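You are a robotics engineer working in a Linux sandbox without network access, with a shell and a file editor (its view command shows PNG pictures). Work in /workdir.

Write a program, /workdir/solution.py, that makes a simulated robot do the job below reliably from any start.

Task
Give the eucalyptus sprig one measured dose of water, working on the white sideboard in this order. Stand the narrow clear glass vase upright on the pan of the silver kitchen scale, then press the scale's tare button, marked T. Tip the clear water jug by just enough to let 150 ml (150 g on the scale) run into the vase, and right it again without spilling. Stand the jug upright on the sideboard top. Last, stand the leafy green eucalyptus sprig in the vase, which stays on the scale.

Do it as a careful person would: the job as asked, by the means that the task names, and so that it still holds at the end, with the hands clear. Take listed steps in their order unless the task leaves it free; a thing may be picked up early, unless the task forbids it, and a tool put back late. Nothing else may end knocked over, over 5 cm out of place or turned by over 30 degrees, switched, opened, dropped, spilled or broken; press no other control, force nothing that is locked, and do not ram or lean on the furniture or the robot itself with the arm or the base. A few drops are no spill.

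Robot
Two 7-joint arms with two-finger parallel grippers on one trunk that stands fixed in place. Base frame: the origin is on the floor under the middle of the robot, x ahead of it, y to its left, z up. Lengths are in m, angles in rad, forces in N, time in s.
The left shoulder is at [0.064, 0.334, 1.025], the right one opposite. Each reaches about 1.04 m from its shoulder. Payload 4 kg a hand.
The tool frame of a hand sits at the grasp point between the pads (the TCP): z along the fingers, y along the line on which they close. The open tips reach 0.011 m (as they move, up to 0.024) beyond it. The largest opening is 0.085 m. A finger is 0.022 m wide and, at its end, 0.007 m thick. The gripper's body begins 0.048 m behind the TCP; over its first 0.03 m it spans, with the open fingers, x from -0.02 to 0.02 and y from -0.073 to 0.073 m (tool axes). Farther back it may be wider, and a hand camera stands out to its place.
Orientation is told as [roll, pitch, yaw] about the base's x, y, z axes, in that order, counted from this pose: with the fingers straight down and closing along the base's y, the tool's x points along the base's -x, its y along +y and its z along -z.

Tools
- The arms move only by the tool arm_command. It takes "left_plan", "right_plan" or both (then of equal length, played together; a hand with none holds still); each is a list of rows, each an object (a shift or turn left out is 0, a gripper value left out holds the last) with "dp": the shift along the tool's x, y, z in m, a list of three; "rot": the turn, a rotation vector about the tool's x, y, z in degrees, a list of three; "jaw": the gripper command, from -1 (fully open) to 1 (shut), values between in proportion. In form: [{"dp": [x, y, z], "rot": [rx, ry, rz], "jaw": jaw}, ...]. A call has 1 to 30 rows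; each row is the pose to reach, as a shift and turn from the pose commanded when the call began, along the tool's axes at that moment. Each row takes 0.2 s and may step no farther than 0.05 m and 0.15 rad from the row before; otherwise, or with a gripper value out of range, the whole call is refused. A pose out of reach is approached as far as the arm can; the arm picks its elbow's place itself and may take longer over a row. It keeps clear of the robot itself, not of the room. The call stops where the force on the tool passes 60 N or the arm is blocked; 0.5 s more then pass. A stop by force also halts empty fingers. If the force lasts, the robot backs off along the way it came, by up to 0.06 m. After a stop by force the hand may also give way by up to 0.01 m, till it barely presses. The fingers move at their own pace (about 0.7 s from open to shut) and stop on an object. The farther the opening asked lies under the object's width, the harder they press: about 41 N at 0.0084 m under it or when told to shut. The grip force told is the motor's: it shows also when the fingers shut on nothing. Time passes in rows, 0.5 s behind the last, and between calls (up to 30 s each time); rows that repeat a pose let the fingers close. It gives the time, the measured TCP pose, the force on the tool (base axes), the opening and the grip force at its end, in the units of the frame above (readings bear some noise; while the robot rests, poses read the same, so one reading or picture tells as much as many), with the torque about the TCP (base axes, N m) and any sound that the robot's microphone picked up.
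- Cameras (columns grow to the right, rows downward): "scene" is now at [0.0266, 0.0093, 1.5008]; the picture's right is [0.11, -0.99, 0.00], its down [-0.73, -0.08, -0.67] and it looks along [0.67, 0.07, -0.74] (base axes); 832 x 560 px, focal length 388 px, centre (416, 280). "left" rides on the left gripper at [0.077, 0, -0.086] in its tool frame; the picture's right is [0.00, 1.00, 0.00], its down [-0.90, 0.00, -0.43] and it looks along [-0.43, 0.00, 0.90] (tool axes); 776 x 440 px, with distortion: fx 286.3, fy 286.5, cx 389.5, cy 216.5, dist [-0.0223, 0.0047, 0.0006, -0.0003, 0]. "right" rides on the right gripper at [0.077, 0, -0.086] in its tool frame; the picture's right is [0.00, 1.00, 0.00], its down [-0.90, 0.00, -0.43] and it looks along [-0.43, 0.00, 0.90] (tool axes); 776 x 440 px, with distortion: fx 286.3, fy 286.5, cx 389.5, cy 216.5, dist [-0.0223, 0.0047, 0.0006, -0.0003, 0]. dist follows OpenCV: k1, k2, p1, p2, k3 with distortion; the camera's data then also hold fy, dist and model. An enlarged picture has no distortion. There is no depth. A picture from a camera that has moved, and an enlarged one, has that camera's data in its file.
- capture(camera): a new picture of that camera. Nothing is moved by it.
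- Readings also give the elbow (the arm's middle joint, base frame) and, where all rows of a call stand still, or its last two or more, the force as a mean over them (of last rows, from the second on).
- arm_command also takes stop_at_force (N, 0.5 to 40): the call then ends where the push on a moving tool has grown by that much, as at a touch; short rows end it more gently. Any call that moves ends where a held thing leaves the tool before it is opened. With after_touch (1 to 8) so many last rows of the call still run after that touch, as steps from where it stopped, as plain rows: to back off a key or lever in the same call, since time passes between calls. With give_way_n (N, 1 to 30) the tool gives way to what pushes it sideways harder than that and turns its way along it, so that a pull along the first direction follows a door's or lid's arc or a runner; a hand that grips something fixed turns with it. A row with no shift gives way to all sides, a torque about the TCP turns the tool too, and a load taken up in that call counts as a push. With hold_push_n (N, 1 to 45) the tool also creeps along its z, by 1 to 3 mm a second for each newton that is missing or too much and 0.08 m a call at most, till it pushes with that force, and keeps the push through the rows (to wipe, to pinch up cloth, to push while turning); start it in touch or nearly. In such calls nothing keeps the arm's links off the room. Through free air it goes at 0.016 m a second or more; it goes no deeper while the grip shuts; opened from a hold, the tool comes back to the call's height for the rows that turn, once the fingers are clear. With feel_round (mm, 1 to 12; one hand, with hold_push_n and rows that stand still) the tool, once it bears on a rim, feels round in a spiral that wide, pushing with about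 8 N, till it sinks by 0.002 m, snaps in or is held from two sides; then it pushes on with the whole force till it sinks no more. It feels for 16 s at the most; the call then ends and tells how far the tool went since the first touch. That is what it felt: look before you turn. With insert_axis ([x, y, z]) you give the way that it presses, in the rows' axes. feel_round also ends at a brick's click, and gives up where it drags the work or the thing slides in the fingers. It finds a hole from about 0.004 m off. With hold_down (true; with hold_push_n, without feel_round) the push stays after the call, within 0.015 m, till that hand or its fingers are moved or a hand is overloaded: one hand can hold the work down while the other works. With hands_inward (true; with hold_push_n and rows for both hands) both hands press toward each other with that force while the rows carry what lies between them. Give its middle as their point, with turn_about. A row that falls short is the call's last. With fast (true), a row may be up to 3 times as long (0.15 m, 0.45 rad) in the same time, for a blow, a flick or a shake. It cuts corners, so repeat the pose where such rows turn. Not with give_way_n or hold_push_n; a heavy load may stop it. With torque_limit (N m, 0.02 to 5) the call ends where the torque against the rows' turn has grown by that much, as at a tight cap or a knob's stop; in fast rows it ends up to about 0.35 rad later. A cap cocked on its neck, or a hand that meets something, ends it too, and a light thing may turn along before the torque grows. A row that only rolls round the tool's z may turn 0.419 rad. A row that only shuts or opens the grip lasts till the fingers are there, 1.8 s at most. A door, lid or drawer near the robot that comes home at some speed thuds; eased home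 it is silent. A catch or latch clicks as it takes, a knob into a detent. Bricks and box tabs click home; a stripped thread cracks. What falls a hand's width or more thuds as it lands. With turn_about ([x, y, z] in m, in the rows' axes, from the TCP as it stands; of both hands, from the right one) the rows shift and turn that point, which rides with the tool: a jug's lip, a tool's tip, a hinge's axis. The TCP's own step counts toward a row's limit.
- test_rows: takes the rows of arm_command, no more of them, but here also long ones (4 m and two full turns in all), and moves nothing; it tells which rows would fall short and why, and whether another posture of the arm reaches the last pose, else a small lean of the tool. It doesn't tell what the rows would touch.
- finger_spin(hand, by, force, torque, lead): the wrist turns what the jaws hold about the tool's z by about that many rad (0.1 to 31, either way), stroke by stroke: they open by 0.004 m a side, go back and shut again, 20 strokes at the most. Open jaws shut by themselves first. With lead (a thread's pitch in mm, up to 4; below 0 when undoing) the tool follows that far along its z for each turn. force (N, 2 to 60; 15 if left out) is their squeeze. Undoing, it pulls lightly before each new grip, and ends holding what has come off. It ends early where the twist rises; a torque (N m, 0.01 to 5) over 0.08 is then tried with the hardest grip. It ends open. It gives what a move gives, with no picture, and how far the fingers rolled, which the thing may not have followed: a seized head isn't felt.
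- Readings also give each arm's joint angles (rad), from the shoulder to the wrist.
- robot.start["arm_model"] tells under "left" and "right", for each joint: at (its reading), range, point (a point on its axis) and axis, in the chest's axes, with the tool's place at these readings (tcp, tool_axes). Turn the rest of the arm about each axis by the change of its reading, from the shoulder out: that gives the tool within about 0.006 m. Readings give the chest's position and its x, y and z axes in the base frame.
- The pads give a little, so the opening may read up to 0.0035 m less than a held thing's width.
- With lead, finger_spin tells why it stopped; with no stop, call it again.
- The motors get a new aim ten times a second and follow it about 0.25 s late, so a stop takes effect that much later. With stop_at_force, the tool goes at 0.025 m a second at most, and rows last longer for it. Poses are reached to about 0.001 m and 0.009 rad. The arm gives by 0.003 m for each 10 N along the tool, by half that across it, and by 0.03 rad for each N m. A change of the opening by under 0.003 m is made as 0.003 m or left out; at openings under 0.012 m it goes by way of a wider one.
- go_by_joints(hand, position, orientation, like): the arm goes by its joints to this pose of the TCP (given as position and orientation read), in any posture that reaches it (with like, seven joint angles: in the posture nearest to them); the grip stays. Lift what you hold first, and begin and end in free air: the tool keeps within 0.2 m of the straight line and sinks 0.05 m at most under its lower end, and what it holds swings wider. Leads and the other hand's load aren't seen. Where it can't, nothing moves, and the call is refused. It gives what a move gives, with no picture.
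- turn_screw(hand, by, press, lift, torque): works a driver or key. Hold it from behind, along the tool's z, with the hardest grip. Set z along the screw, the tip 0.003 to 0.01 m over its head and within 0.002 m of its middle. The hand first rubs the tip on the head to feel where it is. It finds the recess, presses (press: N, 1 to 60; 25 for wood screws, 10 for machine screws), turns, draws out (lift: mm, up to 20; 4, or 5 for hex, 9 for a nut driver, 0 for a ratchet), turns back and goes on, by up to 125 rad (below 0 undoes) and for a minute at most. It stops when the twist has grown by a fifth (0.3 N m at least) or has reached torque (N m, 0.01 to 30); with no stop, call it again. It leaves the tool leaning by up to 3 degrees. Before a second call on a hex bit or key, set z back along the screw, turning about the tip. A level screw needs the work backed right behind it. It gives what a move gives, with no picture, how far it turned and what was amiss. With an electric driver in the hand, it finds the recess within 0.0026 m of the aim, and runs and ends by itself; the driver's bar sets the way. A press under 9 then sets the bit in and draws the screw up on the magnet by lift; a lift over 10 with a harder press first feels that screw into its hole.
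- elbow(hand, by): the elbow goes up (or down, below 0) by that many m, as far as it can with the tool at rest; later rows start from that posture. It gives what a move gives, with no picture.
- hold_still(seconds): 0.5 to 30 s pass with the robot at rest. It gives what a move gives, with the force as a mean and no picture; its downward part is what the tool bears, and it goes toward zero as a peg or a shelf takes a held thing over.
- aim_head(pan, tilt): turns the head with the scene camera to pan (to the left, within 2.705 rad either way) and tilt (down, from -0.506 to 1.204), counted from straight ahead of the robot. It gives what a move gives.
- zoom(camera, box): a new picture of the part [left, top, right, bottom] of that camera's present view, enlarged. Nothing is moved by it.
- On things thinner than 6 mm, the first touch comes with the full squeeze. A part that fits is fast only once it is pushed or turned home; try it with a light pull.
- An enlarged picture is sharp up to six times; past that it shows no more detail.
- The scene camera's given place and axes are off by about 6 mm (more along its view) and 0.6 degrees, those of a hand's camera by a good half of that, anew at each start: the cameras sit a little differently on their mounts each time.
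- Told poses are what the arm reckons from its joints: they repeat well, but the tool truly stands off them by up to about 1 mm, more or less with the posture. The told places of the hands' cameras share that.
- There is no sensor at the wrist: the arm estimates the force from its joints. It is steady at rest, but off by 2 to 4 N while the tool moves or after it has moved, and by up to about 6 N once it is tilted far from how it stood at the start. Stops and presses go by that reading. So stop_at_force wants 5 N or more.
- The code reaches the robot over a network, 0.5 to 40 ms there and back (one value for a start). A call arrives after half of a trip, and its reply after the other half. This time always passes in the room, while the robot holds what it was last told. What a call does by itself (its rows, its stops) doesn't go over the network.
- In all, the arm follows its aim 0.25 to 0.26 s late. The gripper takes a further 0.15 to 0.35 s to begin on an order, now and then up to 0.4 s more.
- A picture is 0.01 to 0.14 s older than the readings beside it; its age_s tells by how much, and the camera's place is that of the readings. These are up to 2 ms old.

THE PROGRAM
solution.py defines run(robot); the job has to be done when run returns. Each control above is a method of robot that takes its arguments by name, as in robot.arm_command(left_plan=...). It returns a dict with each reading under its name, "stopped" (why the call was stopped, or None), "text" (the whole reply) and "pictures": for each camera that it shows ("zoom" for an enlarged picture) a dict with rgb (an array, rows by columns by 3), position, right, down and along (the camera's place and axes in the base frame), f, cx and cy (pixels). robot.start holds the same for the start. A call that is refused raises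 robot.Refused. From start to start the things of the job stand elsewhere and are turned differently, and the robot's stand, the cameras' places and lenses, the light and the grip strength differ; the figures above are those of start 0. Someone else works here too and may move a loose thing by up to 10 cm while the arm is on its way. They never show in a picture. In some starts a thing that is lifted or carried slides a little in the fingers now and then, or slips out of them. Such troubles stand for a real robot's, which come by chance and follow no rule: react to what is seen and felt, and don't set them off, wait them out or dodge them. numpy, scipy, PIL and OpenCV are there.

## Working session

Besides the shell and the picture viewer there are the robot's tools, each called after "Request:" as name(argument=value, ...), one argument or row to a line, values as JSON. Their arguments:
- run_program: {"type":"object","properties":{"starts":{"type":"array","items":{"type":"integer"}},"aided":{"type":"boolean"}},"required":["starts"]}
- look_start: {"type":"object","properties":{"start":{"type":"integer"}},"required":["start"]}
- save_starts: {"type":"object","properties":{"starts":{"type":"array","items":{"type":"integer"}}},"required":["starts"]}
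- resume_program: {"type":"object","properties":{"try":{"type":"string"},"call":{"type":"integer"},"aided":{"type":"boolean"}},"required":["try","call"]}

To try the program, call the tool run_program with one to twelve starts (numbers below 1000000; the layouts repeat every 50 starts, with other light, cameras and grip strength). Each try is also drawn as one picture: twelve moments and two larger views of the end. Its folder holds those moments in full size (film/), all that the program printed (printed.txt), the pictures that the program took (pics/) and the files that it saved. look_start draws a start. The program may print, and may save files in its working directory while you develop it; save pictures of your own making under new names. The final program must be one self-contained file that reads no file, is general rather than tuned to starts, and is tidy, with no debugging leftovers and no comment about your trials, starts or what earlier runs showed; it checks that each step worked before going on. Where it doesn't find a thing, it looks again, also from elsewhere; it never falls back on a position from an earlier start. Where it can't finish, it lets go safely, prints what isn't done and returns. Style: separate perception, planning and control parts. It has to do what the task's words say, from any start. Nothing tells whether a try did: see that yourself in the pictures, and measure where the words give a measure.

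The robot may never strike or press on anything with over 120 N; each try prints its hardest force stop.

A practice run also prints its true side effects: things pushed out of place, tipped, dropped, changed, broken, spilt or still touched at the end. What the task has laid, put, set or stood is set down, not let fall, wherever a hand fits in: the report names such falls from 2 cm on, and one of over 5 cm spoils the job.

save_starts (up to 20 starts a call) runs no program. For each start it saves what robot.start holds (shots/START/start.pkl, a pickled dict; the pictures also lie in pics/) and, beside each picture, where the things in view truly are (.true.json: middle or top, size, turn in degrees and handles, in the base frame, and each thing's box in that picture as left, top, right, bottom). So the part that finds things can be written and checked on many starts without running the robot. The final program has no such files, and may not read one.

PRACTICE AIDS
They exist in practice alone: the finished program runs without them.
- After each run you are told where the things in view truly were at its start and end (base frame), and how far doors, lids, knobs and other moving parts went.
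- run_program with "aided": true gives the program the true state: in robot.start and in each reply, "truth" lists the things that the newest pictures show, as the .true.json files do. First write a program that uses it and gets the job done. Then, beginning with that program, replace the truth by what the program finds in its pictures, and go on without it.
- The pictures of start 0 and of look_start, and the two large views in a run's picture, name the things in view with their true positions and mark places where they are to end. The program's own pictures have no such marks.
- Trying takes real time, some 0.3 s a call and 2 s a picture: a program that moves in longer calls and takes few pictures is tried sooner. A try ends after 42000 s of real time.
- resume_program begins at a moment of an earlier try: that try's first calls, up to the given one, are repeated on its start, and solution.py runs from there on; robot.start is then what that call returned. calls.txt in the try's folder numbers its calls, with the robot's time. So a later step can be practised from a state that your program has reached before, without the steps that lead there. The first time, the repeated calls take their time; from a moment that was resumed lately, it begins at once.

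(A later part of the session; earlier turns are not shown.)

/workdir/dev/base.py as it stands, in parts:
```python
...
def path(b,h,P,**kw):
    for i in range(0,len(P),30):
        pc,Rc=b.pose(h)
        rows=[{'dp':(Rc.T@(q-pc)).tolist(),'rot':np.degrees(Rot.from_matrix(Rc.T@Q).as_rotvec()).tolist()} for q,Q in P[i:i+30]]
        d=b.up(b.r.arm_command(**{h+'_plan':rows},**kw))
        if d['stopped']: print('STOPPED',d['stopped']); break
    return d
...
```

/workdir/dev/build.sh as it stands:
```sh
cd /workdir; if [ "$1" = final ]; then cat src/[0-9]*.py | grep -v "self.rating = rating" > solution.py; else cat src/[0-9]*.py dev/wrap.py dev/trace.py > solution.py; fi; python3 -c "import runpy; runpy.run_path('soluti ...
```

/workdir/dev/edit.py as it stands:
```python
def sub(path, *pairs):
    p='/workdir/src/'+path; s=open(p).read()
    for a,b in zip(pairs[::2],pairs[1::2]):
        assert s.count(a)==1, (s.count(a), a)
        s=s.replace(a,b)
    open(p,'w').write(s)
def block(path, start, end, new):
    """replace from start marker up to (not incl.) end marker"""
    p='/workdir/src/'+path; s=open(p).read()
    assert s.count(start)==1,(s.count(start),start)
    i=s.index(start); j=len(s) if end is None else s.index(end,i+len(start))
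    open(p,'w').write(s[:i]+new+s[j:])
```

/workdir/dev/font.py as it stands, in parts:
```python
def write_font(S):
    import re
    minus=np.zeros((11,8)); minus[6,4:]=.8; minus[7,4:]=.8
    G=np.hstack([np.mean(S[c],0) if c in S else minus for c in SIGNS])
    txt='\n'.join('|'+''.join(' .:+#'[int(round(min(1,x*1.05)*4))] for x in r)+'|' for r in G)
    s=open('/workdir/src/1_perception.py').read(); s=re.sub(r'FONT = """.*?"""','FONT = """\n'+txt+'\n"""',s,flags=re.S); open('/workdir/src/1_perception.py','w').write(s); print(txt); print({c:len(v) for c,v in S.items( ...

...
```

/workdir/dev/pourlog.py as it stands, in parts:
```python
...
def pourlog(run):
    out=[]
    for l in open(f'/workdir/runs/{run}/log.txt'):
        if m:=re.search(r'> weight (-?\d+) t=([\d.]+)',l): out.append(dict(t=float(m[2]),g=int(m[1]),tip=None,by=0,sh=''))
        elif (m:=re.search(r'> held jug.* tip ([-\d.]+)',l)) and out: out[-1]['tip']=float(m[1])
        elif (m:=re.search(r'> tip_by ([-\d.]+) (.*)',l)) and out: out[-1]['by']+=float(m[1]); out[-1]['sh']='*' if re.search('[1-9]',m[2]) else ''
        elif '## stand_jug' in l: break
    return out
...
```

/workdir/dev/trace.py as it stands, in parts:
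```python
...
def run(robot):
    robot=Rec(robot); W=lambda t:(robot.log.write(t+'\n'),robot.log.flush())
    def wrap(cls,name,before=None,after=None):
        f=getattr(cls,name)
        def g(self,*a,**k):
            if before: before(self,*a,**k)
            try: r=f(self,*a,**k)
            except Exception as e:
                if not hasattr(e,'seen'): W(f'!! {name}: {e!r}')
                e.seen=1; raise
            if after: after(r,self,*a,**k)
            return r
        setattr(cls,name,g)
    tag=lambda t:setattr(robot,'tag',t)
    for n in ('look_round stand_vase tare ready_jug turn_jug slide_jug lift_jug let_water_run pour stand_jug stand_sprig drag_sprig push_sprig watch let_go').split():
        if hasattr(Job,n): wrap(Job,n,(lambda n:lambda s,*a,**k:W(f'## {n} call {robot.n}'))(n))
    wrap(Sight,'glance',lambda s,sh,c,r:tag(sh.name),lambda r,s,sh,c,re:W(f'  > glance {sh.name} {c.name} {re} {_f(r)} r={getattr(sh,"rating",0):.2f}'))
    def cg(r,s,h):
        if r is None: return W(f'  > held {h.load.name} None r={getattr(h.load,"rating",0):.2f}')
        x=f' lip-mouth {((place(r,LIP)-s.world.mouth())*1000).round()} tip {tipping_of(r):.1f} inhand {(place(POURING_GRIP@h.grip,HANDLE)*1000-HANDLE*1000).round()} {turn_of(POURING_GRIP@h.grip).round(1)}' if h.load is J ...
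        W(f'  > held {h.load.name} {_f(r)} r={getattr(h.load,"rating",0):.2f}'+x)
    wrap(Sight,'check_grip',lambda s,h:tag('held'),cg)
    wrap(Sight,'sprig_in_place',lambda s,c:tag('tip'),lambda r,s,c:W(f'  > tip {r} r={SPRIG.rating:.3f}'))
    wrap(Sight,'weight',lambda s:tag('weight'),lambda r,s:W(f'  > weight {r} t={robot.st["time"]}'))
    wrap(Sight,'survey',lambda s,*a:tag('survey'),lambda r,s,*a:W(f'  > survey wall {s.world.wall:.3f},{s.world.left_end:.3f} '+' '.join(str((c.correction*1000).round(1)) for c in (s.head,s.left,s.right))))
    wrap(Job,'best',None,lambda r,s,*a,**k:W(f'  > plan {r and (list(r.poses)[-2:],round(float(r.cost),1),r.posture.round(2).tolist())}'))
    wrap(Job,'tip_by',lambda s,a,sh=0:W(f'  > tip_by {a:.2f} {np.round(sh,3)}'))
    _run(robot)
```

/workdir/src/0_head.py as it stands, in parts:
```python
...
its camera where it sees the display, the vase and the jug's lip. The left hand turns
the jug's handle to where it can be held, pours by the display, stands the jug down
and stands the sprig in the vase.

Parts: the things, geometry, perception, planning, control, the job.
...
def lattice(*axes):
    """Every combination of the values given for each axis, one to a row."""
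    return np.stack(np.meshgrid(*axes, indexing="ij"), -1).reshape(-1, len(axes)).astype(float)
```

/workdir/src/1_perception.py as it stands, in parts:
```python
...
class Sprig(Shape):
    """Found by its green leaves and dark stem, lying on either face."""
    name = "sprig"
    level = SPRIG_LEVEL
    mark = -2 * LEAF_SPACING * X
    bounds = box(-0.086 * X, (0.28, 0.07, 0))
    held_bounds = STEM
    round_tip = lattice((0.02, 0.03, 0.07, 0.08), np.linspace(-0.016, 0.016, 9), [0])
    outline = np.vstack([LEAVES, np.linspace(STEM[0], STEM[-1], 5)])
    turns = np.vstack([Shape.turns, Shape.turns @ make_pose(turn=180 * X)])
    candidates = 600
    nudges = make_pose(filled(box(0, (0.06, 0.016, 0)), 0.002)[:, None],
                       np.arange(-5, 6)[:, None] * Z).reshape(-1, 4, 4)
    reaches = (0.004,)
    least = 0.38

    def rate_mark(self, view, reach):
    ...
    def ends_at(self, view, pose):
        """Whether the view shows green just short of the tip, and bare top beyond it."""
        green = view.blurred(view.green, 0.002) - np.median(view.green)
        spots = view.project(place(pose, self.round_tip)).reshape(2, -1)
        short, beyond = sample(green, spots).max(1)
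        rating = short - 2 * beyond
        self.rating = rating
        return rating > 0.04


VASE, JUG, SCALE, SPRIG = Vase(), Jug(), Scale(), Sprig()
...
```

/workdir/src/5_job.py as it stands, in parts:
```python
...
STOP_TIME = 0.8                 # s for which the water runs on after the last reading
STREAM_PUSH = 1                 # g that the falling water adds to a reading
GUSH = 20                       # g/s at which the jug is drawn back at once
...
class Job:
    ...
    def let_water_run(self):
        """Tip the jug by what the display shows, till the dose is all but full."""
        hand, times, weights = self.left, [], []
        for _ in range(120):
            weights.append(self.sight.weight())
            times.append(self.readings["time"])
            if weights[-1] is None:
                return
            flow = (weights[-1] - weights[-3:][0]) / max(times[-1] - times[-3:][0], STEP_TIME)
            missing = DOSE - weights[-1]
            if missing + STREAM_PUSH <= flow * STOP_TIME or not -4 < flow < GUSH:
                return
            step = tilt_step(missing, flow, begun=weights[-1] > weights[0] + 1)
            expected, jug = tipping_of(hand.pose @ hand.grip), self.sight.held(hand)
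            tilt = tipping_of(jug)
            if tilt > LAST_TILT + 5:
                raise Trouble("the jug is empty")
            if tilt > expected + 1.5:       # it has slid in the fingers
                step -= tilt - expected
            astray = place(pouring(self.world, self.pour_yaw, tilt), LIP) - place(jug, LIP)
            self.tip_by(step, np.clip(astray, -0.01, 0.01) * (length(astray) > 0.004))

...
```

Request:
run_program(
  starts=[189,179,178,181,165,171,151,161,188,180,184,187],
  aided=true,
)

```text
start 189: the program ran to its end; ended at 383 s after 399 calls; force stops 0; side effects: none; picture: runs/048_start189/film.png
truly, at the start (base frame, m): glass vase middle [0.686, -0.332, 0.9], turned 71.0 degrees; kitchen scale pan top [0.866, -0.08, 0.838], turned -90.0 degrees; kitchen scale tare button middle [0.762, -0.135, 0.839], slid to -0.0 (shut 0.0, open 0.002); water jug middle [0.817, 0.166, 0.925], turned 90.0 degrees; sideboard top top [0.862, -0.2, 0.82], turned -90.0 degrees; eucalyptus sprig middle [0.949, 0.22, 0.828], turned -95.0 degrees
truly, at the end (base frame, m): glass vase middle [0.853, -0.074, 0.918], turned 71.0 degrees; kitchen scale pan top [0.866, -0.08, 0.838], turned -90.0 degrees; kitchen scale tare button middle [0.762, -0.135, 0.839], slid to -0.0 (shut 0.0, open 0.002); water jug middle [0.749, 0.127, 0.925], turned 96.0 degrees; sideboard top top [0.862, -0.2, 0.82], turned -90.0 degrees; eucalyptus sprig middle [0.849, -0.07, 0.987], turned -94.0 degrees; press wheel middle [0.85, -0.555, 1.114], turned to 0.0 degrees (shut 0.0, open 2400.0)
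truly, parts that move: kitchen scale tare button slides from 0 (shut) to 2 (open) mm: -0 at the start, -0 to 0.9 on the way, -0 at the end; press wheel turns from 0 (shut) to 2400 (open) degrees: 0 at the start, 0 to 0 on the way, 0 at the end; press platen slides from 0 (shut) to 60 (open) mm: 0 at the start, 0 to 0 on the way, 0 at the end; top sideboard drawer slides from 0 (shut) to 328 (open) mm: 0 at the start, 0 to 0 on the way, 0 at the end; dial turns from 0 (shut) to 355 (open) degrees: 0 at the start, 0 to 0 on the way, 0 at the end; left sideboard door turns from 0 (shut) to 108 (open) degrees: 0 at the start, 0 to 0 on the way, 0 at the end
The vase holds 153 g of water.
The job is done.

start 179: the program ran to its end; ended at 296 s after 333 calls; force stops 0; side effects: none; picture: runs/048_start179/film.png
truly, at the start (base frame, m): glass vase middle [0.652, -0.189, 0.9], turned 172.0 degrees; kitchen scale pan top [0.719, -0.03, 0.838], turned -90.0 degrees; kitchen scale tare button middle [0.615, -0.085, 0.839], slid to -0.0 (shut 0.0, open 0.002); water jug middle [0.813, 0.162, 0.925], turned 157.0 degrees; sideboard top top [0.812, -0.15, 0.82], turned -90.0 degrees; eucalyptus sprig middle [0.849, 0.309, 0.828], turned -180.0 degrees
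truly, at the end (base frame, m): glass vase middle [0.701, -0.026, 0.918], turned 172.0 degrees; kitchen scale pan top [0.719, -0.03, 0.838], turned -90.0 degrees; kitchen scale tare button middle [0.615, -0.085, 0.839], slid to -0.0 (shut 0.0, open 0.002); water jug middle [0.836, 0.159, 0.925], turned 80.0 degrees; sideboard top top [0.812, -0.15, 0.82], turned -90.0 degrees; eucalyptus sprig middle [0.693, -0.022, 0.985], turned -128.0 degrees; press wheel middle [0.8, -0.505, 1.114], turned to 0.0 degrees (shut 0.0, open 2400.0); press platen middle [0.8, -0.5, 0.925], slid to 0.0 (shut 0.0, open 0.06)
truly, parts that move: kitchen scale tare button slides from 0 (shut) to 2 (open) mm: -0 at the start, -0 to 0.9 on the way, -0 at the end; press wheel turns from 0 (shut) to 2400 (open) degrees: 0 at the start, 0 to 0 on the way, 0 at the end; press platen slides from 0 (shut) to 60 (open) mm: 0 at the start, 0 to 0 on the way, 0 at the end; top sideboard drawer slides from 0 (shut) to 328 (open) mm: 0 at the start, 0 to 0 on the way, 0 at the end; dial turns from 0 (shut) to 355 (open) degrees: 0 at the start, 0 to 0 on the way, 0 at the end; left sideboard door turns from 0 (shut) to 108 (open) degrees: 0 at the start, 0 to 0 on the way, 0 at the end
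The vase holds 152 g of water.
The job is done.

start 178: the program ran to its end; ended at 338 s after 372 calls; force stops 0; side effects: none; picture: runs/048_start178/film.png
truly, at the start (base frame, m): glass vase middle [0.738, -0.304, 0.9], turned 29.0 degrees; kitchen scale pan top [0.796, -0.13, 0.838], turned -90.0 degrees; kitchen scale tare button middle [0.692, -0.185, 0.839], slid to -0.0 (shut 0.0, open 0.002); water jug middle [0.861, 0.072, 0.925], turned -137.0 degrees; sideboard top top [0.862, -0.25, 0.82], turned -90.0 degrees; eucalyptus sprig middle [0.773, 0.235, 0.828], turned -178.0 degrees
truly, at the end (base frame, m): glass vase middle [0.779, -0.125, 0.918], turned 29.0 degrees; kitchen scale pan top [0.796, -0.13, 0.838], turned -90.0 degrees; kitchen scale tare button middle [0.692, -0.185, 0.839], slid to -0.0 (shut 0.0, open 0.002); water jug middle [0.774, 0.087, 0.925], turned 80.0 degrees; sideboard top top [0.862, -0.25, 0.82], turned -90.0 degrees; eucalyptus sprig middle [0.774, -0.119, 0.987], turned -106.0 degrees; press wheel middle [0.85, -0.605, 1.114], turned to 0.0 degrees (shut 0.0, open 2400.0)
truly, parts that move: kitchen scale tare button slides from 0 (shut) to 2 (open) mm: -0 at the start, -0 to 1.4 on the way, -0 at the end; press wheel turns from 0 (shut) to 2400 (open) degrees: 0 at the start, 0 to 0 on the way, 0 at the end; press platen slides from 0 (shut) to 60 (open) mm: 0 at the start, 0 to 0 on the way, 0 at the end; top sideboard drawer slides from 0 (shut) to 328 (open) mm: 0 at the start, 0 to 0 on the way, 0 at the end; dial turns from 0 (shut) to 355 (open) degrees: 0 at the start, 0 to 0 on the way, 0 at the end; left sideboard door turns from 0 (shut) to 108 (open) degrees: 0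 at the start, 0 to 0 on the way, 0 at the end
The vase holds 154 g of water.
The job is done.

start 181: the program ran to its end; ended at 319 s after 386 calls; force stops 0; side effects: none; picture: runs/048_start181/film.png
truly, at the start (base frame, m): glass vase middle [0.614, -0.174, 0.9], turned 7.0 degrees; kitchen scale pan top [0.728, 0.019, 0.838], turned -90.0 degrees; kitchen scale tare button middle [0.624, -0.036, 0.839], slid to -0.0 (shut 0.0, open 0.002); water jug middle [0.677, 0.251, 0.925], turned 54.0 degrees; sideboard top top [0.762, -0.15, 0.82], turned -90.0 degrees; eucalyptus sprig middle [0.674, 0.456, 0.828], turned -6.0 degrees
truly, at the end (base frame, m): glass vase middle [0.713, 0.026, 0.918], turned 6.0 degrees; kitchen scale pan top [0.728, 0.019, 0.838], turned -90.0 degrees; kitchen scale tare button middle [0.624, -0.036, 0.839], slid to -0.0 (shut 0.0, open 0.002); water jug middle [0.708, 0.236, 0.925], turned 78.0 degrees; sideboard top top [0.762, -0.15, 0.82], turned -90.0 degrees; eucalyptus sprig middle [0.696, 0.035, 0.981], turned -147.0 degrees; press wheel middle [0.75, -0.505, 1.114], turned to 0.0 degrees (shut 0.0, open 2400.0); press platen middle [0.75, -0.5, 0.925], slid to 0.0 (shut 0.0, open 0.06)
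truly, parts that move: kitchen scale tare button slides from 0 (shut) to 2 (open) mm: -0 at the start, -0 to 1.2 on the way, -0 at the end; press wheel turns from 0 (shut) to 2400 (open) degrees: 0 at the start, 0 to 0 on the way, 0 at the end; press platen slides from 0 (shut) to 60 (open) mm: 0 at the start, 0 to 0 on the way, 0 at the end; top sideboard drawer slides from 0 (shut) to 328 (open) mm: 0 at the start, 0 to 0 on the way, 0 at the end; dial turns from 0 (shut) to 355 (open) degrees: 0 at the start, 0 to 0 on the way, 0 at the end
The vase holds 152 g of water.
The job is done.

start 165: the program ran to its end; ended at 288 s after 327 calls; force stops 0; side effects: none; picture: runs/048_start165/film.png
truly, at the start (base frame, m): glass vase middle [0.704, -0.276, 0.9], turned 55.0 degrees; kitchen scale pan top [0.81, -0.08, 0.838], turned -90.0 degrees; kitchen scale tare button middle [0.706, -0.135, 0.839], slid to -0.0 (shut 0.0, open 0.002); water jug middle [0.786, 0.213, 0.925], turned 129.0 degrees; sideboard top top [0.812, -0.2, 0.82], turned -90.0 degrees; eucalyptus sprig middle [0.767, 0.393, 0.828], turned -7.0 degrees
truly, at the end (base frame, m): glass vase middle [0.794, -0.079, 0.918], turned 55.0 degrees; kitchen scale pan top [0.81, -0.08, 0.838], turned -90.0 degrees; kitchen scale tare button middle [0.706, -0.135, 0.839], slid to -0.0 (shut 0.0, open 0.002); water jug middle [0.756, 0.182, 0.925], turned 95.0 degrees; sideboard top top [0.812, -0.2, 0.82], turned -90.0 degrees; eucalyptus sprig middle [0.792, -0.074, 0.987], turned -98.0 degrees; press wheel middle [0.8, -0.555, 1.114], turned to 0.0 degrees (shut 0.0, open 2400.0)
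truly, parts that move: kitchen scale tare button slides from 0 (shut) to 2 (open) mm: -0 at the start, -0 to 1.5 on the way, -0 at the end; press wheel turns from 0 (shut) to 2400 (open) degrees: 0 at the start, 0 to 0 on the way, 0 at the end; press platen slides from 0 (shut) to 60 (open) mm: 0 at the start, 0 to 0 on the way, 0 at the end; top sideboard drawer slides from 0 (shut) to 328 (open) mm: 0 at the start, 0 to 0 on the way, 0 at the end; dial turns from 0 (shut) to 355 (open) degrees: 0 at the start, 0 to 0 on the way, 0 at the end
The vase holds 151 g of water.
The job is done.

start 171: the program ran to its end; ended at 283 s after 318 calls; force stops 0; side effects: none; picture: runs/048_start171/film.png
truly, at the start (base frame, m): glass vase middle [0.69, -0.246, 0.9], turned 26.0 degrees; kitchen scale pan top [0.728, 0.028, 0.838], turned -90.0 degrees; kitchen scale tare button middle [0.624, -0.027, 0.839], slid to -0.0 (shut 0.0, open 0.002); water jug middle [0.768, 0.238, 0.925], turned 68.0 degrees; sideboard top top [0.762, -0.15, 0.82], turned -90.0 degrees; eucalyptus sprig middle [0.674, 0.42, 0.828], turned -174.0 degrees
truly, at the end (base frame, m): glass vase middle [0.711, 0.034, 0.918], turned 56.0 degrees; kitchen scale pan top [0.728, 0.028, 0.838], turned -90.0 degrees; kitchen scale tare button middle [0.624, -0.027, 0.839], slid to -0.0 (shut 0.0, open 0.002); water jug middle [0.772, 0.238, 0.925], turned 96.0 degrees; sideboard top top [0.762, -0.15, 0.82], turned -90.0 degrees; eucalyptus sprig middle [0.691, 0.041, 0.984], turned -148.0 degrees; press wheel middle [0.75, -0.505, 1.114], turned to 0.0 degrees (shut 0.0, open 2400.0); press platen middle [0.75, -0.5, 0.925], slid to 0.0 (shut 0.0, open 0.06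)
truly, parts that move: kitchen scale tare button slides from 0 (shut) to 2 (open) mm: -0 at the start, -0 to 1.5 on the way, -0 at the end; press wheel turns from 0 (shut) to 2400 (open) degrees: 0 at the start, 0 to 0 on the way, 0 at the end; press platen slides from 0 (shut) to 60 (open) mm: 0 at the start, 0 to 0 on the way, 0 at the end; top sideboard drawer slides from 0 (shut) to 328 (open) mm: 0 at the start, 0 to 0 on the way, 0 at the end; dial turns from 0 (shut) to 355 (open) degrees: 0 at the start, 0 to 0 on the way, 0 at the end; left sideboard door turns from 0 (shut) to 108 (open) degrees: 0 at the start, 0 to 0 on the way, 0 at the end
The vase holds 153 g of water.
The job is done.

start 151: the program ran to its end; ended at 328 s after 355 calls; force stops 0; side effects: none; picture: runs/048_start151/film.png
truly, at the start (base frame, m): glass vase middle [0.735, -0.222, 0.9], turned -7.0 degrees; kitchen scale pan top [0.778, -0.022, 0.838], turned -90.0 degrees; kitchen scale tare button middle [0.674, -0.077, 0.839], slid to -0.0 (shut 0.0, open 0.002); water jug middle [0.84, 0.18, 0.925], turned -80.0 degrees; sideboard top top [0.812, -0.2, 0.82], turned -90.0 degrees; eucalyptus sprig middle [0.695, 0.319, 0.828], turned 85.0 degrees
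truly, at the end (base frame, m): glass vase middle [0.761, -0.018, 0.918], turned -7.0 degrees; kitchen scale pan top [0.778, -0.022, 0.838], turned -90.0 degrees; kitchen scale tare button middle [0.674, -0.077, 0.839], slid to -0.0 (shut 0.0, open 0.002); water jug middle [0.793, 0.231, 0.925], turned 93.0 degrees; sideboard top top [0.812, -0.2, 0.82], turned -90.0 degrees; eucalyptus sprig middle [0.758, -0.014, 0.987], turned -104.0 degrees; press wheel middle [0.8, -0.555, 1.114], turned to 0.0 degrees (shut 0.0, open 2400.0)
truly, parts that move: kitchen scale tare button slides from 0 (shut) to 2 (open) mm: -0 at the start, -0 to 1.5 on the way, -0 at the end; press wheel turns from 0 (shut) to 2400 (open) degrees: 0 at the start, 0 to 0 on the way, 0 at the end; press platen slides from 0 (shut) to 60 (open) mm: 0 at the start, 0 to 0 on the way, 0 at the end; top sideboard drawer slides from 0 (shut) to 328 (open) mm: 0 at the start, 0 to 0 on the way, 0 at the end; dial turns from 0 (shut) to 355 (open) degrees: 0 at the start, 0 to 0 on the way, 0 at the end
The vase holds 151 g of water.
The job is done.

start 161: the program ran to its end; ended at 299 s after 381 calls; force stops 0; side effects: none; picture: runs/048_start161/film.png
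truly, at the start (base frame, m): glass vase middle [0.75, -0.335, 0.9], turned 173.0 degrees; kitchen scale pan top [0.792, -0.13, 0.838], turned -90.0 degrees; kitchen scale tare button middle [0.688, -0.185, 0.839], slid to -0.0 (shut 0.0, open 0.002); water jug middle [0.884, 0.113, 0.925], turned 126.0 degrees; sideboard top top [0.862, -0.25, 0.82], turned -90.0 degrees; eucalyptus sprig middle [0.757, 0.324, 0.828], turned 171.0 degrees
truly, at the end (base frame, m): glass vase middle [0.778, -0.123, 0.918], turned 173.0 degrees; kitchen scale pan top [0.792, -0.13, 0.838], turned -90.0 degrees; kitchen scale tare button middle [0.688, -0.185, 0.839], slid to -0.0 (shut 0.0, open 0.002); water jug middle [0.798, 0.14, 0.925], turned 97.0 degrees; sideboard top top [0.862, -0.25, 0.82], turned -90.0 degrees; eucalyptus sprig middle [0.761, -0.11, 0.985], turned -151.0 degrees; press wheel middle [0.85, -0.605, 1.114], turned to 0.0 degrees (shut 0.0, open 2400.0)
truly, parts that move: kitchen scale tare button slides from 0 (shut) to 2 (open) mm: -0 at the start, -0 to 1 on the way, -0 at the end; press wheel turns from 0 (shut) to 2400 (open) degrees: 0 at the start, 0 to 0 on the way, 0 at the end; press platen slides from 0 (shut) to 60 (open) mm: 0 at the start, 0 to 0 on the way, 0 at the end; top sideboard drawer slides from 0 (shut) to 328 (open) mm: 0 at the start, 0 to 0 on the way, 0 at the end; dial turns from 0 (shut) to 355 (open) degrees: 0 at the start, 0 to 0 on the way, 0 at the end; left sideboard door turns from 0 (shut) to 108 (open) degrees: 0 at the start, 0 to 0 on the way, 0 at the end
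The vase holds 147 g of water.
The job is done.

start 188: the program ran to its end; ended at 315 s after 352 calls; force stops 0; side effects: none; picture: runs/048_start188/film.png
truly, at the start (base frame, m): glass vase middle [0.591, -0.299, 0.9], turned 173.0 degrees; kitchen scale pan top [0.694, -0.08, 0.838], turned -90.0 degrees; kitchen scale tare button middle [0.59, -0.135, 0.839], slid to -0.0 (shut 0.0, open 0.002); water jug middle [0.816, 0.092, 0.925], turned 8.0 degrees; sideboard top top [0.762, -0.2, 0.82], turned -90.0 degrees; eucalyptus sprig middle [0.707, 0.35, 0.828], turned 122.0 degrees
truly, at the end (base frame, m): glass vase middle [0.681, -0.077, 0.918], turned 173.0 degrees; kitchen scale pan top [0.694, -0.08, 0.838], turned -90.0 degrees; kitchen scale tare button middle [0.59, -0.135, 0.839], slid to -0.0 (shut 0.0, open 0.002); water jug middle [0.784, 0.135, 0.925], turned 80.0 degrees; sideboard top top [0.762, -0.2, 0.82], turned -90.0 degrees; eucalyptus sprig middle [0.674, -0.074, 0.985], turned -129.0 degrees; press wheel middle [0.75, -0.555, 1.114], turned to 0.0 degrees (shut 0.0, open 2400.0); press platen middle [0.75, -0.55, 0.925], slid to 0.0 (shut 0.0, open 0.06)
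truly, parts that move: kitchen scale tare button slides from 0 (shut) to 2 (open) mm: -0 at the start, -0 to 1.2 on the way, -0 at the end; press wheel turns from 0 (shut) to 2400 (open) degrees: 0 at the start, 0 to 0 on the way, 0 at the end; press platen slides from 0 (shut) to 60 (open) mm: 0 at the start, 0 to 0 on the way, 0 at the end; top sideboard drawer slides from 0 (shut) to 328 (open) mm: 0 at the start, 0 to 0 on the way, 0 at the end; dial turns from 0 (shut) to 355 (open) degrees: 0 at the start, 0 to 0 on the way, 0 at the end
The vase holds 156 g of water.
The job is done.

start 180: the program ran to its end; ended at 289 s after 329 calls; force stops 0; side effects: none; picture: runs/048_start180/film.png
truly, at the start (base frame, m): glass vase middle [0.69, -0.365, 0.9], turned -128.0 degrees; kitchen scale pan top [0.828, -0.117, 0.838], turned -90.0 degrees; kitchen scale tare button middle [0.724, -0.172, 0.839], slid to -0.0 (shut 0.0, open 0.002); water jug middle [0.805, 0.145, 0.925], turned 93.0 degrees; sideboard top top [0.862, -0.2, 0.82], turned -90.0 degrees; eucalyptus sprig middle [0.819, 0.323, 0.828], turned -174.0 degrees
truly, at the end (base frame, m): glass vase middle [0.811, -0.112, 0.918], turned -118.0 degrees; kitchen scale pan top [0.828, -0.117, 0.838], turned -90.0 degrees; kitchen scale tare button middle [0.724, -0.172, 0.839], slid to -0.0 (shut 0.0, open 0.002); water jug middle [0.716, 0.088, 0.925], turned 95.0 degrees; sideboard top top [0.862, -0.2, 0.82], turned -90.0 degrees; eucalyptus sprig middle [0.807, -0.108, 0.987], turned -97.0 degrees; press wheel middle [0.85, -0.555, 1.114], turned to 0.0 degrees (shut 0.0, open 2400.0)
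truly, parts that move: kitchen scale tare button slides from 0 (shut) to 2 (open) mm: -0 at the start, -0 to 1 on the way, -0 at the end; press wheel turns from 0 (shut) to 2400 (open) degrees: 0 at the start, 0 to 0 on the way, 0 at the end; press platen slides from 0 (shut) to 60 (open) mm: 0 at the start, 0 to 0 on the way, 0 at the end; top sideboard drawer slides from 0 (shut) to 328 (open) mm: 0 at the start, 0 to 0 on the way, 0 at the end; dial turns from 0 (shut) to 355 (open) degrees: 0 at the start, 0 to 0 on the way, 0 at the end; left sideboard door turns from 0 (shut) to 108 (open) degrees: 0 at the start, 0 to 0 on the way, 0 at the end
The vase holds 153 g of water.
The job is done.

start 184: the program ran to its end; ended at 312 s after 333 calls; force stops 0; side effects: none; picture: runs/048_start184/film.png
truly, at the start (base frame, m): glass vase middle [0.616, -0.26, 0.9], turned -27.0 degrees; kitchen scale pan top [0.652, -0.08, 0.838], turned -90.0 degrees; kitchen scale tare button middle [0.548, -0.135, 0.839], slid to -0.0 (shut 0.0, open 0.002); water jug middle [0.691, 0.169, 0.925], turned -27.0 degrees; sideboard top top [0.762, -0.2, 0.82], turned -90.0 degrees; eucalyptus sprig middle [0.638, 0.317, 0.828], turned 180.0 degrees
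truly, at the end (base frame, m): glass vase middle [0.628, -0.067, 0.918], turned -17.0 degrees; kitchen scale pan top [0.652, -0.08, 0.838], turned -90.0 degrees; kitchen scale tare button middle [0.548, -0.135, 0.839], slid to -0.0 (shut 0.0, open 0.002); water jug middle [0.697, 0.207, 0.925], turned 81.0 degrees; sideboard top top [0.762, -0.2, 0.82], turned -90.0 degrees; eucalyptus sprig middle [0.624, -0.062, 0.987], turned -101.0 degrees; press wheel middle [0.75, -0.555, 1.114], turned to 0.0 degrees (shut 0.0, open 2400.0); press platen middle [0.75, -0.55, 0.925], slid to 0.0 (shut 0.0, open 0.06)
truly, parts that move: kitchen scale tare button slides from 0 (shut) to 2 (open) mm: -0 at the start, -0 to 1.5 on the way, -0 at the end; press wheel turns from 0 (shut) to 2400 (open) degrees: 0 at the start, 0 to 0 on the way, 0 at the end; press platen slides from 0 (shut) to 60 (open) mm: 0 at the start, 0 to 0 on the way, 0 at the end; top sideboard drawer slides from 0 (shut) to 328 (open) mm: 0 at the start, 0 to 0 on the way, 0 at the end; dial turns from 0 (shut) to 355 (open) degrees: 0 at the start, 0 to 0 on the way, 0 at the end; left sideboard door turns from 0 (shut) to 108 (open) degrees: 0 at the start, 0 to 0 on the way, 0 at the end
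The vase holds 149 g of water.
The job is done.

start 187: the program ran to its end; ended at 304 s after 339 calls; force stops 0; side effects: none; picture: runs/048_start187/film.png
truly, at the start (base frame, m): glass vase middle [0.626, -0.308, 0.9], turned 99.0 degrees; kitchen scale pan top [0.728, -0.12, 0.838], turned -90.0 degrees; kitchen scale tare button middle [0.624, -0.175, 0.839], slid to -0.0 (shut 0.0, open 0.002); water jug middle [0.771, 0.151, 0.925], turned 4.0 degrees; sideboard top top [0.762, -0.2, 0.82], turned -90.0 degrees; eucalyptus sprig middle [0.723, 0.364, 0.828], turned 162.0 degrees
truly, at the end (base frame, m): glass vase middle [0.712, -0.113, 0.918], turned 119.0 degrees; kitchen scale pan top [0.728, -0.12, 0.838], turned -90.0 degrees; kitchen scale tare button middle [0.624, -0.175, 0.839], slid to -0.0 (shut 0.0, open 0.002); water jug middle [0.759, 0.174, 0.925], turned 81.0 degrees; sideboard top top [0.762, -0.2, 0.82], turned -90.0 degrees; eucalyptus sprig middle [0.693, -0.103, 0.985], turned -148.0 degrees; press wheel middle [0.75, -0.555, 1.114], turned to 0.0 degrees (shut 0.0, open 2400.0); press platen middle [0.75, -0.55, 0.925], slid to 0.0 (shut 0.0, open 0.06)
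truly, parts that move: kitchen scale tare button slides from 0 (shut) to 2 (open) mm: -0 at the start, -0 to 0.9 on the way, -0 at the end; press wheel turns from 0 (shut) to 2400 (open) degrees: 0 at the start, 0 to 0 on the way, 0 at the end; press platen slides from 0 (shut) to 60 (open) mm: 0 at the start, 0 to 0 on the way, 0 at the end; top sideboard drawer slides from 0 (shut) to 328 (open) mm: 0 at the start, 0 to 0 on the way, 0 at the end; dial turns from 0 (shut) to 355 (open) degrees: 0 at the start, 0 to 0 on the way, 0 at the end; left sideboard door turns from 0 (shut) to 108 (open) degrees: 0 at the start, 0 to 0 on the way, 0 at the end
The vase holds 150 g of water.
The job is done.
```

```bash
cd /workdir; grep "> tip " runs/048*/log.txt | sed 's/runs.048_//;s/.log.txt//' | tr '\n' ';'; echo; for r in runs/048*; do echo $r $(awk '/## let_water_run/{p=1} /## stand_jug/{p=0} p' $r/log.txt | grep "> weight" | awk '{print $3}' | tail -16 | tr '\n' ' ') '|' $(grep "> weight" $r/log.txt | tail -1 | awk '{print $3}') passes $(grep -c "## let_water_run" $r/log.txt); done; cat dev/pourlog.py | head -30
```

```text
start151:  > tip True r=0.150;start161:  > tip True r=0.147;start165:  > tip True r=0.146;start171:  > tip True r=0.147;start178:  > tip True r=0.147;start179:  > tip True r=0.157;start180:  > tip True r=0.154;start181:  > tip True r=0.146;start184:  > tip True r=0.142;start187:  > tip True r=0.155;start188:  > tip True r=0.148;start189:  > tip True r=0.151;
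runs/048_start151 132 134 136 137 139 140 141 143 143 141 141 143 146 149 151 151 | 160 passes 1
runs/048_start161 135 136 137 138 140 140 141 142 143 144 146 147 148 150 147 147 | 155 passes 1
runs/048_start165 130 133 135 136 137 137 139 141 141 141 143 146 148 150 151 151 | 159 passes 1
runs/048_start171 132 134 134 135 136 141 143 144 146 143 143 144 147 150 153 153 | 161 passes 1
runs/048_start178 135 138 139 139 140 143 145 147 148 149 150 147 149 153 154 154 | 162 passes 1
runs/048_start179 132 134 138 140 142 143 144 145 146 146 147 144 147 150 152 152 | 160 passes 1
runs/048_start180 134 140 141 138 138 139 142 144 146 148 149 149 150 151 153 153 | 161 passes 1
runs/048_start181 132 135 137 138 139 141 143 143 141 141 143 146 148 151 152 152 | 160 passes 1
runs/048_start184 127 130 134 137 139 141 142 143 144 145 146 147 149 151 149 149 | 157 passes 1
runs/048_start187 119 124 126 129 132 135 137 139 140 142 143 144 149 152 150 150 | 158 passes 1
runs/048_start188 133 138 142 143 145 147 144 145 145 146 148 149 150 153 156 156 | 164 passes 1
runs/048_start189 138 140 141 142 144 142 142 144 146 148 149 149 150 152 153 153 | 162 passes 1
import re,sys
def pourlog(run):
    out=[]
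    for l in open(f'/workdir/runs/{run}/log.txt'):
        if m:=re.search(r'> weight (-?\d+) t=([\d.]+)',l): out.append(dict(t=float(m[2]),g=int(m[1]),tip=None,by=0,sh=''))
        elif (m:=re.search(r'> held jug.* tip ([-\d.]+)',l)) and out: out[-1]['tip']=float(m[1])
        elif (m:=re.search(r'> tip_by ([-\d.]+) (.*)',l)) and out: out[-1]['by']+=float(m[1]); out[-1]['sh']='*' if re.search('[1-9]',m[2]) else ''
        elif '## stand_jug' in l: break
    return out
if __name__=='__main__':
  for r in sys.argv[1:]:
    o=pourlog(r); i=max(k for k,d in enumerate(o) if d['g']<=0); o=o[i-2:]
    print(r,' | '.join(f"{d['t']-o[0]['t']:.1f} {d['g']}g {d['tip'] or ''} {d['by']:+.2f}{d['sh']}" for d in o))
```

```bash
cd /workdir && python3 - <<'E'
import sys,glob,os
sys.path.insert(0,'dev')
from pourlog import pourlog
for r in sorted(glob.glob('runs/048*')+glob.glob('runs/03[578]_*')):
    try: o=pourlog(os.path.basename(r))
    except Exception as e: print(r,e); continue
    i=[k for k,d in enumerate(o) if d['by']<-5]
    if not i: continue
    k=i[0]
    print(r[5:],' '.join(f"{d['g']}({d['by']:+.2f})" for d in o[k-5:k+1]),'->',[d['g'] for d in o[k+1:]][:12], f"dt {o[k]['t']-o[k-1]['t']:.2f}")
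E
```

```text
runs/035_start30 [Errno 2] No such file or directory: '/workdir/runs/035_start30/log.txt'
runs/035_start31 [Errno 2] No such file or directory: '/workdir/runs/035_start31/log.txt'
runs/035_start32 [Errno 2] No such file or directory: '/workdir/runs/035_start32/log.txt'
runs/035_start33 [Errno 2] No such file or directory: '/workdir/runs/035_start33/log.txt'
runs/035_start34 [Errno 2] No such file or directory: '/workdir/runs/035_start34/log.txt'
runs/035_start35 [Errno 2] No such file or directory: '/workdir/runs/035_start35/log.txt'
runs/035_start36 [Errno 2] No such file or directory: '/workdir/runs/035_start36/log.txt'
runs/035_start37 [Errno 2] No such file or directory: '/workdir/runs/035_start37/log.txt'
runs/035_start38 [Errno 2] No such file or directory: '/workdir/runs/035_start38/log.txt'
runs/035_start39 [Errno 2] No such file or directory: '/workdir/runs/035_start39/log.txt'
037_start35 141(+0.02) 142(+0.04) 143(+0.07) 146(+0.02) 148(-0.01) 150(-6.00) -> [147, 147] dt 0.80
037_start39 142(+0.15) 143(+0.09) 145(+0.04) 146(+0.04) 148(+0.04) 150(-6.00) -> [152, 152] dt 0.80
038_start115 143(+0.17) 144(+0.10) 145(+0.07) 147(+0.05) 149(+0.02) 151(-6.00) -> [152, 152] dt 0.90
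038_start120 148(+0.07) 145(+0.17) 146(+0.17) 147(+0.07) 149(+0.04) 151(-6.00) -> [153, 153] dt 0.80
038_start129 143(+0.04) 144(+0.09) 145(+0.07) 147(+0.04) 149(+0.02) 150(-6.00) -> [147, 147] dt 0.70
038_start139 148(+0.07) 146(+0.15) 147(+0.15) 147(+0.10) 149(+0.07) 151(-6.00) -> [153, 153] dt 0.80
038_start81 144(+0.17) 144(+0.19) 146(+0.07) 147(+0.05) 148(+0.07) 150(-6.00) -> [152, 152] dt 0.90
038_start82 143(+0.04) 144(+0.07) 145(+0.07) 147(+0.04) 149(+0.02) 150(-6.00) -> [151, 151] dt 0.80
038_start83 142(+0.02) 143(+0.07) 145(+0.05) 148(-0.01) 149(+0.02) 151(-6.00) -> [152, 152] dt 0.90
038_start85 142(+0.07) 143(+0.09) 144(+0.07) 145(+0.07) 147(+0.05) 150(-6.00) -> [147, 147] dt 0.80
038_start86 142(+0.10) 145(+0.01) 146(+0.00) 148(+0.04) 149(+0.04) 150(-6.00) -> [151, 151] dt 0.80
038_start89 145(+0.07) 146(+0.07) 144(+0.15) 145(+0.15) 147(+0.04) 150(-6.00) -> [152, 152] dt 0.90
048_start151 143(+0.07) 141(+0.17) 141(+0.17) 143(+0.07) 146(-0.01) 149(-6.00) -> [151, 151] dt 0.80
048_start161 143(+0.07) 144(+0.07) 146(+0.05) 147(+0.04) 148(+0.07) 150(-6.00) -> [147, 147] dt 0.80
048_start165 141(+0.07) 141(+0.12) 143(+0.07) 146(+0.00) 148(+0.00) 150(-6.00) -> [151, 151] dt 0.90
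048_start171 146(+0.04) 143(+0.15) 143(+0.19) 144(+0.10) 147(+0.02) 150(-6.00) -> [153, 153] dt 0.80
048_start178 148(+0.04) 149(+0.07) 150(+0.07) 147(+0.17) 149(+0.14) 153(-6.00) -> [154, 154] dt 1.60
048_start179 146(+0.07) 146(+0.09) 147(+0.10) 144(+0.17) 147(+0.12) 150(-6.00) -> [152, 152] dt 0.80
048_start180 146(+0.02) 148(+0.03) 149(+0.05) 149(+0.10) 150(+0.10) 151(-6.00) -> [153, 153] dt 1.10
048_start181 141(+0.17) 141(+0.17) 143(+0.07) 146(+0.00) 148(-0.01) 151(-6.00) -> [152, 152] dt 0.90
048_start184 144(+0.07) 145(+0.07) 146(+0.07) 147(+0.07) 149(+0.04) 151(-6.00) -> [149, 149] dt 0.90
048_start187 140(+0.04) 142(+0.04) 143(+0.04) 144(+0.07) 149(+0.02) 152(-6.00) -> [150, 150] dt 0.80
048_start188 145(+0.10) 146(+0.10) 148(+0.05) 149(+0.05) 150(+0.07) 153(-6.00) -> [156, 156] dt 0.90
048_start189 146(+0.05) 148(+0.05) 149(+0.05) 149(+0.10) 150(+0.10) 152(-6.00) -> [153, 153] dt 0.90
```

```bash
cd /workdir && python3 - <<'E'
exec(open('dev/edit.py').read())
sub('5_job.py',
"            if missing + STREAM_PUSH <= flow * STOP_TIME or not -4 < flow < GUSH:",
"            if missing <= max(flow * STOP_TIME - STREAM_PUSH, 0) or not -4 < flow < GUSH:")
sub('1_perception.py','''        rating = short - 2 * beyond
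        self.rating = rating
        return rating > 0.04
''','''        return short - 2 * beyond > 0.04
''',
'''    round_tip = lattice((0.02, 0.03, 0.07, 0.08), np.linspace(-0.016, 0.016, 9), [0])
''','''    # Rows of spots across its last leaves, and as many beyond its tip.
    round_tip = lattice((0.02, 0.03, 0.07, 0.08), np.linspace(-0.016, 0.016, 9), [0])
''')
sub('0_head.py','''the jug's handle to where it can be held, pours by the display, stands the jug down
and stands the sprig in the vase.
''','''the jug's handle to where it can be held, pours by the display, stands the jug down,
draws the sprig nearer if need be and stands it in the vase.
''')
s=open('dev/trace.py').read().replace(" r={SPRIG.rating:.3f}","");open('dev/trace.py','w').write(s)
E
sh dev/build.sh final; awk 'length>100{print FILENAME": "FNR}' solution.py; python3 -m pyflakes solution.py 2>&1 | head; grep -n "open(\|import \|print(\|truth\|start[0-9]\|TODO\|debug" solution.py; python3 - <<'E'
import re,ast
s=open('/workdir/solution.py').read(); t=ast.parse(s)
names=[n.name for n in ast.walk(t) if isinstance(n,(ast.FunctionDef,ast.ClassDef))]+[x.id for n in t.body if isinstance(n,ast.Assign) for a in n.targets for x in ast.walk(a) if isinstance(x,ast.Name)]
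print([n for n in set(names) if len(re.findall(r'\b'+n+r'\b',s))<2])
E
sed -n '/def best(self/,/def carry/p;/def lift_sprig/,$p' solution.py
```

```text
1921 solution.py
python3.13: No module named pyflakes
12:import contextlib
13:import itertools
14:import warnings
15:from dataclasses import dataclass, replace
17:import cv2
18:import numpy as np
19:from scipy.spatial import KDTree
20:from scipy.spatial.transform import Rotation
1898:                print(f"Trouble: {trouble}")
1920:    print(f"The vase holds {job.water:.0f} g of water.")
1921:    print(f"Not done: {'; '.join(undone)}." if undone else "The job is done.")
['run']
    def best(self, hand, plans, opening, touched=None, slack=Space.slack):
        space = replace(self.space(hand, touched), slack=slack)
        return hand.arm.choose(plans, hand.posture, space, hand_balls(opening))

    def choose(self, hand, plans, opening, touched=None):
        """The best plan; if there is no other, one that goes close by the clutter."""
        plans = list(plans)
        plan = (self.best(hand, plans, opening, touched)
                or self.best(hand, plans, opening, touched, slack=0.025))
        if plan is None:
            raise Trouble(f"the {hand.side} arm cannot get at its work")
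        return plan

    def park(self, hand):
        hand.swing(REST, self.space(hand))
        hand.set_opening(WIDE)

    def let_go(self, hand):
        """Set down what the hand holds, open it and draw it back."""
        hand.wait(1.0)
        load, (plan, _) = hand.holds() and hand.load, hand.errand
        if load is VASE:
            self.set_vase_down(plan["grip"] @ inverse(VASE_GRIP))
        elif load is JUG and self.pour_yaw is not None:
            self.stand_jug()
        else:
            if hand.load is SPRIG and (hand.pose @ hand.grip)[2, 3] > SPRIG_LEVEL + 0.01:
                self.lay_sprig_back(plan)
            self.release(hand, backed(hand.pose, 0.07))

    def clear_hands(self):
        for hand in (self.left, self.right):
            if hand.errand:
                self.let_go(hand)
        for hand in (self.left, self.right):
            self.park(hand)

    def look_round(self):
        """Find everything anew; failing that, once more with the hands' cameras elsewhere."""
        self.clear_hands()
        try:
            self.sight.survey()
        except Trouble:
            views = self.sight.wide_views(self.left.camera, self.right.camera)
            for hand in (self.left, self.right):
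                hand.swing(LOOKOUT, self.space(hand))
            self.sight.survey(views)

    def approach(self, hand, shape, plans, opening):
        """Bring the fingers up to a thing, following it if it is moved; tell the plan."""
        hand.set_opening(opening)
        hand_hides_it = False
        for _ in range(5):
            plan, assumed = self.choose(hand, plans(), opening, shape), self.world[shape]
            hand.swing(plan.posture, self.space(hand))
            self.sight.locate(shape, hand.camera)
            if near(assumed, self.world[shape], 0.015, 5):
                plan = plan.following(self.world[shape] @ inverse(assumed))
                hand.errand = plan, opening
                hand.move(plan["before"], speed=0.1)
                if hand_hides_it or self.sight.unmoved(shape, hand.camera):
                    return plan
                hand.move(plan["hover"], speed=0.1)
                hand_hides_it = self.sight.unmoved(shape, hand.camera)
        raise Trouble(f"the {shape.name} does not stay in one place")

    def close_on(self, hand, shape, widths, closings=(0,)):
        """Close the fingers on a thing, and check that they stop between the two widths."""
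        for closed in closings:
            if not hand.holds(force=10):
                hand.set_opening(closed)
        if not (hand.holds() and widths[0] < hand.opening < widths[1]):
            raise Trouble(f"the fingers missed the {shape.name}")
        hand.load, hand.grip = shape, inverse(hand.pose) @ self.world[shape]

    def take(self, hand, shape, plans, opening, widths, closings=(0,)):
        """Go up to a thing and grip it; tell the plan."""
        plan = self.approach(hand, shape, plans, opening)
        hand.reach(plan["grip"])
        self.close_on(hand, shape, widths, closings)
        return plan

    def release(self, hand, *away, opening=None):
        """Open the fingers, as wide as they came unless told, and leave by these poses."""
        if hand.load:
            self.world.poses[hand.load] = hand.pose @ hand.grip
        hand.set_opening(opening or hand.errand[1])
        hand.load = hand.errand = self.pour_yaw = None
        hand.move(*away, speed=0.08)

    def carry(self, hand, pose):
    def lift_sprig(self):
        hand = self.left
        plan = self.approach(hand, SPRIG, lambda: picking_plans(self.world), SPRIG_OPENING)
        hand.reach(plan["grip"])
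        if not self.sight.sprig_in_place(hand.camera):
            raise Trouble("the wrong leaves lie between the fingers")
        self.close_on(hand, SPRIG, (0.033, 0.044), SPRIG_PINCHES)
        hand.move(plan["lifted"], speed=0.08)

    def stand_sprig(self):
        hand, world = self.left, self.world
        self.watch()
        self.water = self.steady_weight()
        self.ready_sprig()
        self.lift_sprig()
        plan = self.choose(hand, insert_plans(world, hand.grip), SPRIG_OPENING)
        hand.swing(plan.posture, self.space(hand), hand.load_balls())
        over, down = plan["over"] @ hand.grip, plan["down"] @ hand.grip
        self.thread_stem(over)
        hand.feel(down @ inverse(hand.grip), force=7)
        if hand.holds() and not near(hand.pose @ hand.grip, down, 0.02, 10):
            hand.move(over @ inverse(hand.grip), speed=0.05)
            raise Trouble("the sprig met something on its way into the vase")
        self.release(hand, moved(hand.pose, origin_of(plan["clear"]) - origin_of(plan["down"])),
                     opening=WIDE)
        if self.steady_weight() < self.water + SPRIG_GRAMS / 2:
            raise Trouble("the scale does not bear the sprig")

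    def thread_stem(self, over):
        """Bring the sprig to this pose over the vase, and its stem's end just into the mouth."""
        hand = self.left
        for _ in range(4):
            self.sight.held(hand)
            hand.move(over @ inverse(hand.grip), speed=0.05)
            self.sight.held(hand)
            if length(place(hand.grip, STEM[0])) < LEAST_HOLD:
                raise Trouble("the fingers hold the sprig too far down")
            hand.feel(moved(over, -0.045 * Z) @ inverse(hand.grip), force=7)
            self.sight.check_grip(hand)
            if length(place(hand.pose @ hand.grip, STEM[0]) - self.world.mouth()) < 0.03:
                return
            hand.move(moved(hand.pose, 0.05 * Z), speed=0.05)
        raise Trouble("the stem does not find the vase's mouth")

    def lay_sprig_back(self, plan):
        hand = self.left
        if not hand.holds():            # it may still hang loosely in the fingers
            hand.set_opening(hand.opening - 0.006)
        if not near(hand.pose, plan["grip"], 0.15, 5):
            depth = (self.world.mouth() - place(hand.pose @ hand.grip, STEM[0]))[2]
            hand.move(moved(hand.pose, max(depth + 0.04, 0) * Z), speed=0.05)
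            hand.swing(plan.posture, self.space(hand), hand.load_balls())
        hand.move(moved(plan["grip"], LIFT * Z), speed=0.08)
        hand.feel(plan["grip"])

    # ---- The whole

    def attempt(self, step, tries=5):
        """Do a step; after trouble, let go, look round and begin it anew. Tell if it worked."""
        for again in range(tries):
            try:
                if again:
                    self.look_round()
                    self.stand_vase()
                step()
                return True
            except (Trouble, self.robot.Refused) as trouble:
                print(f"Trouble: {trouble}")
        return False

    def do(self):
        """Do the steps in their order, as far as they work; tell what is left undone."""
        steps = {"find the things": self.look_round,
                 "stand the vase on the scale": self.stand_vase,
                 "press the tare button": self.tare,
                 f"pour {DOSE} g of water": self.pour,
                 "stand the jug on the sideboard": self.stand_jug,
                 "stand the sprig in the vase": self.stand_sprig}
        undone = list(itertools.dropwhile(lambda name: self.attempt(steps[name]), steps))
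        if self.water > DOSE + TOO_MUCH:
            undone.append(f"stop the water at {DOSE} g")
        if not any(self.attempt(self.clear_hands, tries=1) for _ in range(3)):
            undone.append("take the hands away")
        return undone


def run(robot):
    job = Job(robot)
    undone = job.do()
    print(f"The vase holds {job.water:.0f} g of water.")
    print(f"Not done: {'; '.join(undone)}." if undone else "The job is done.")
```

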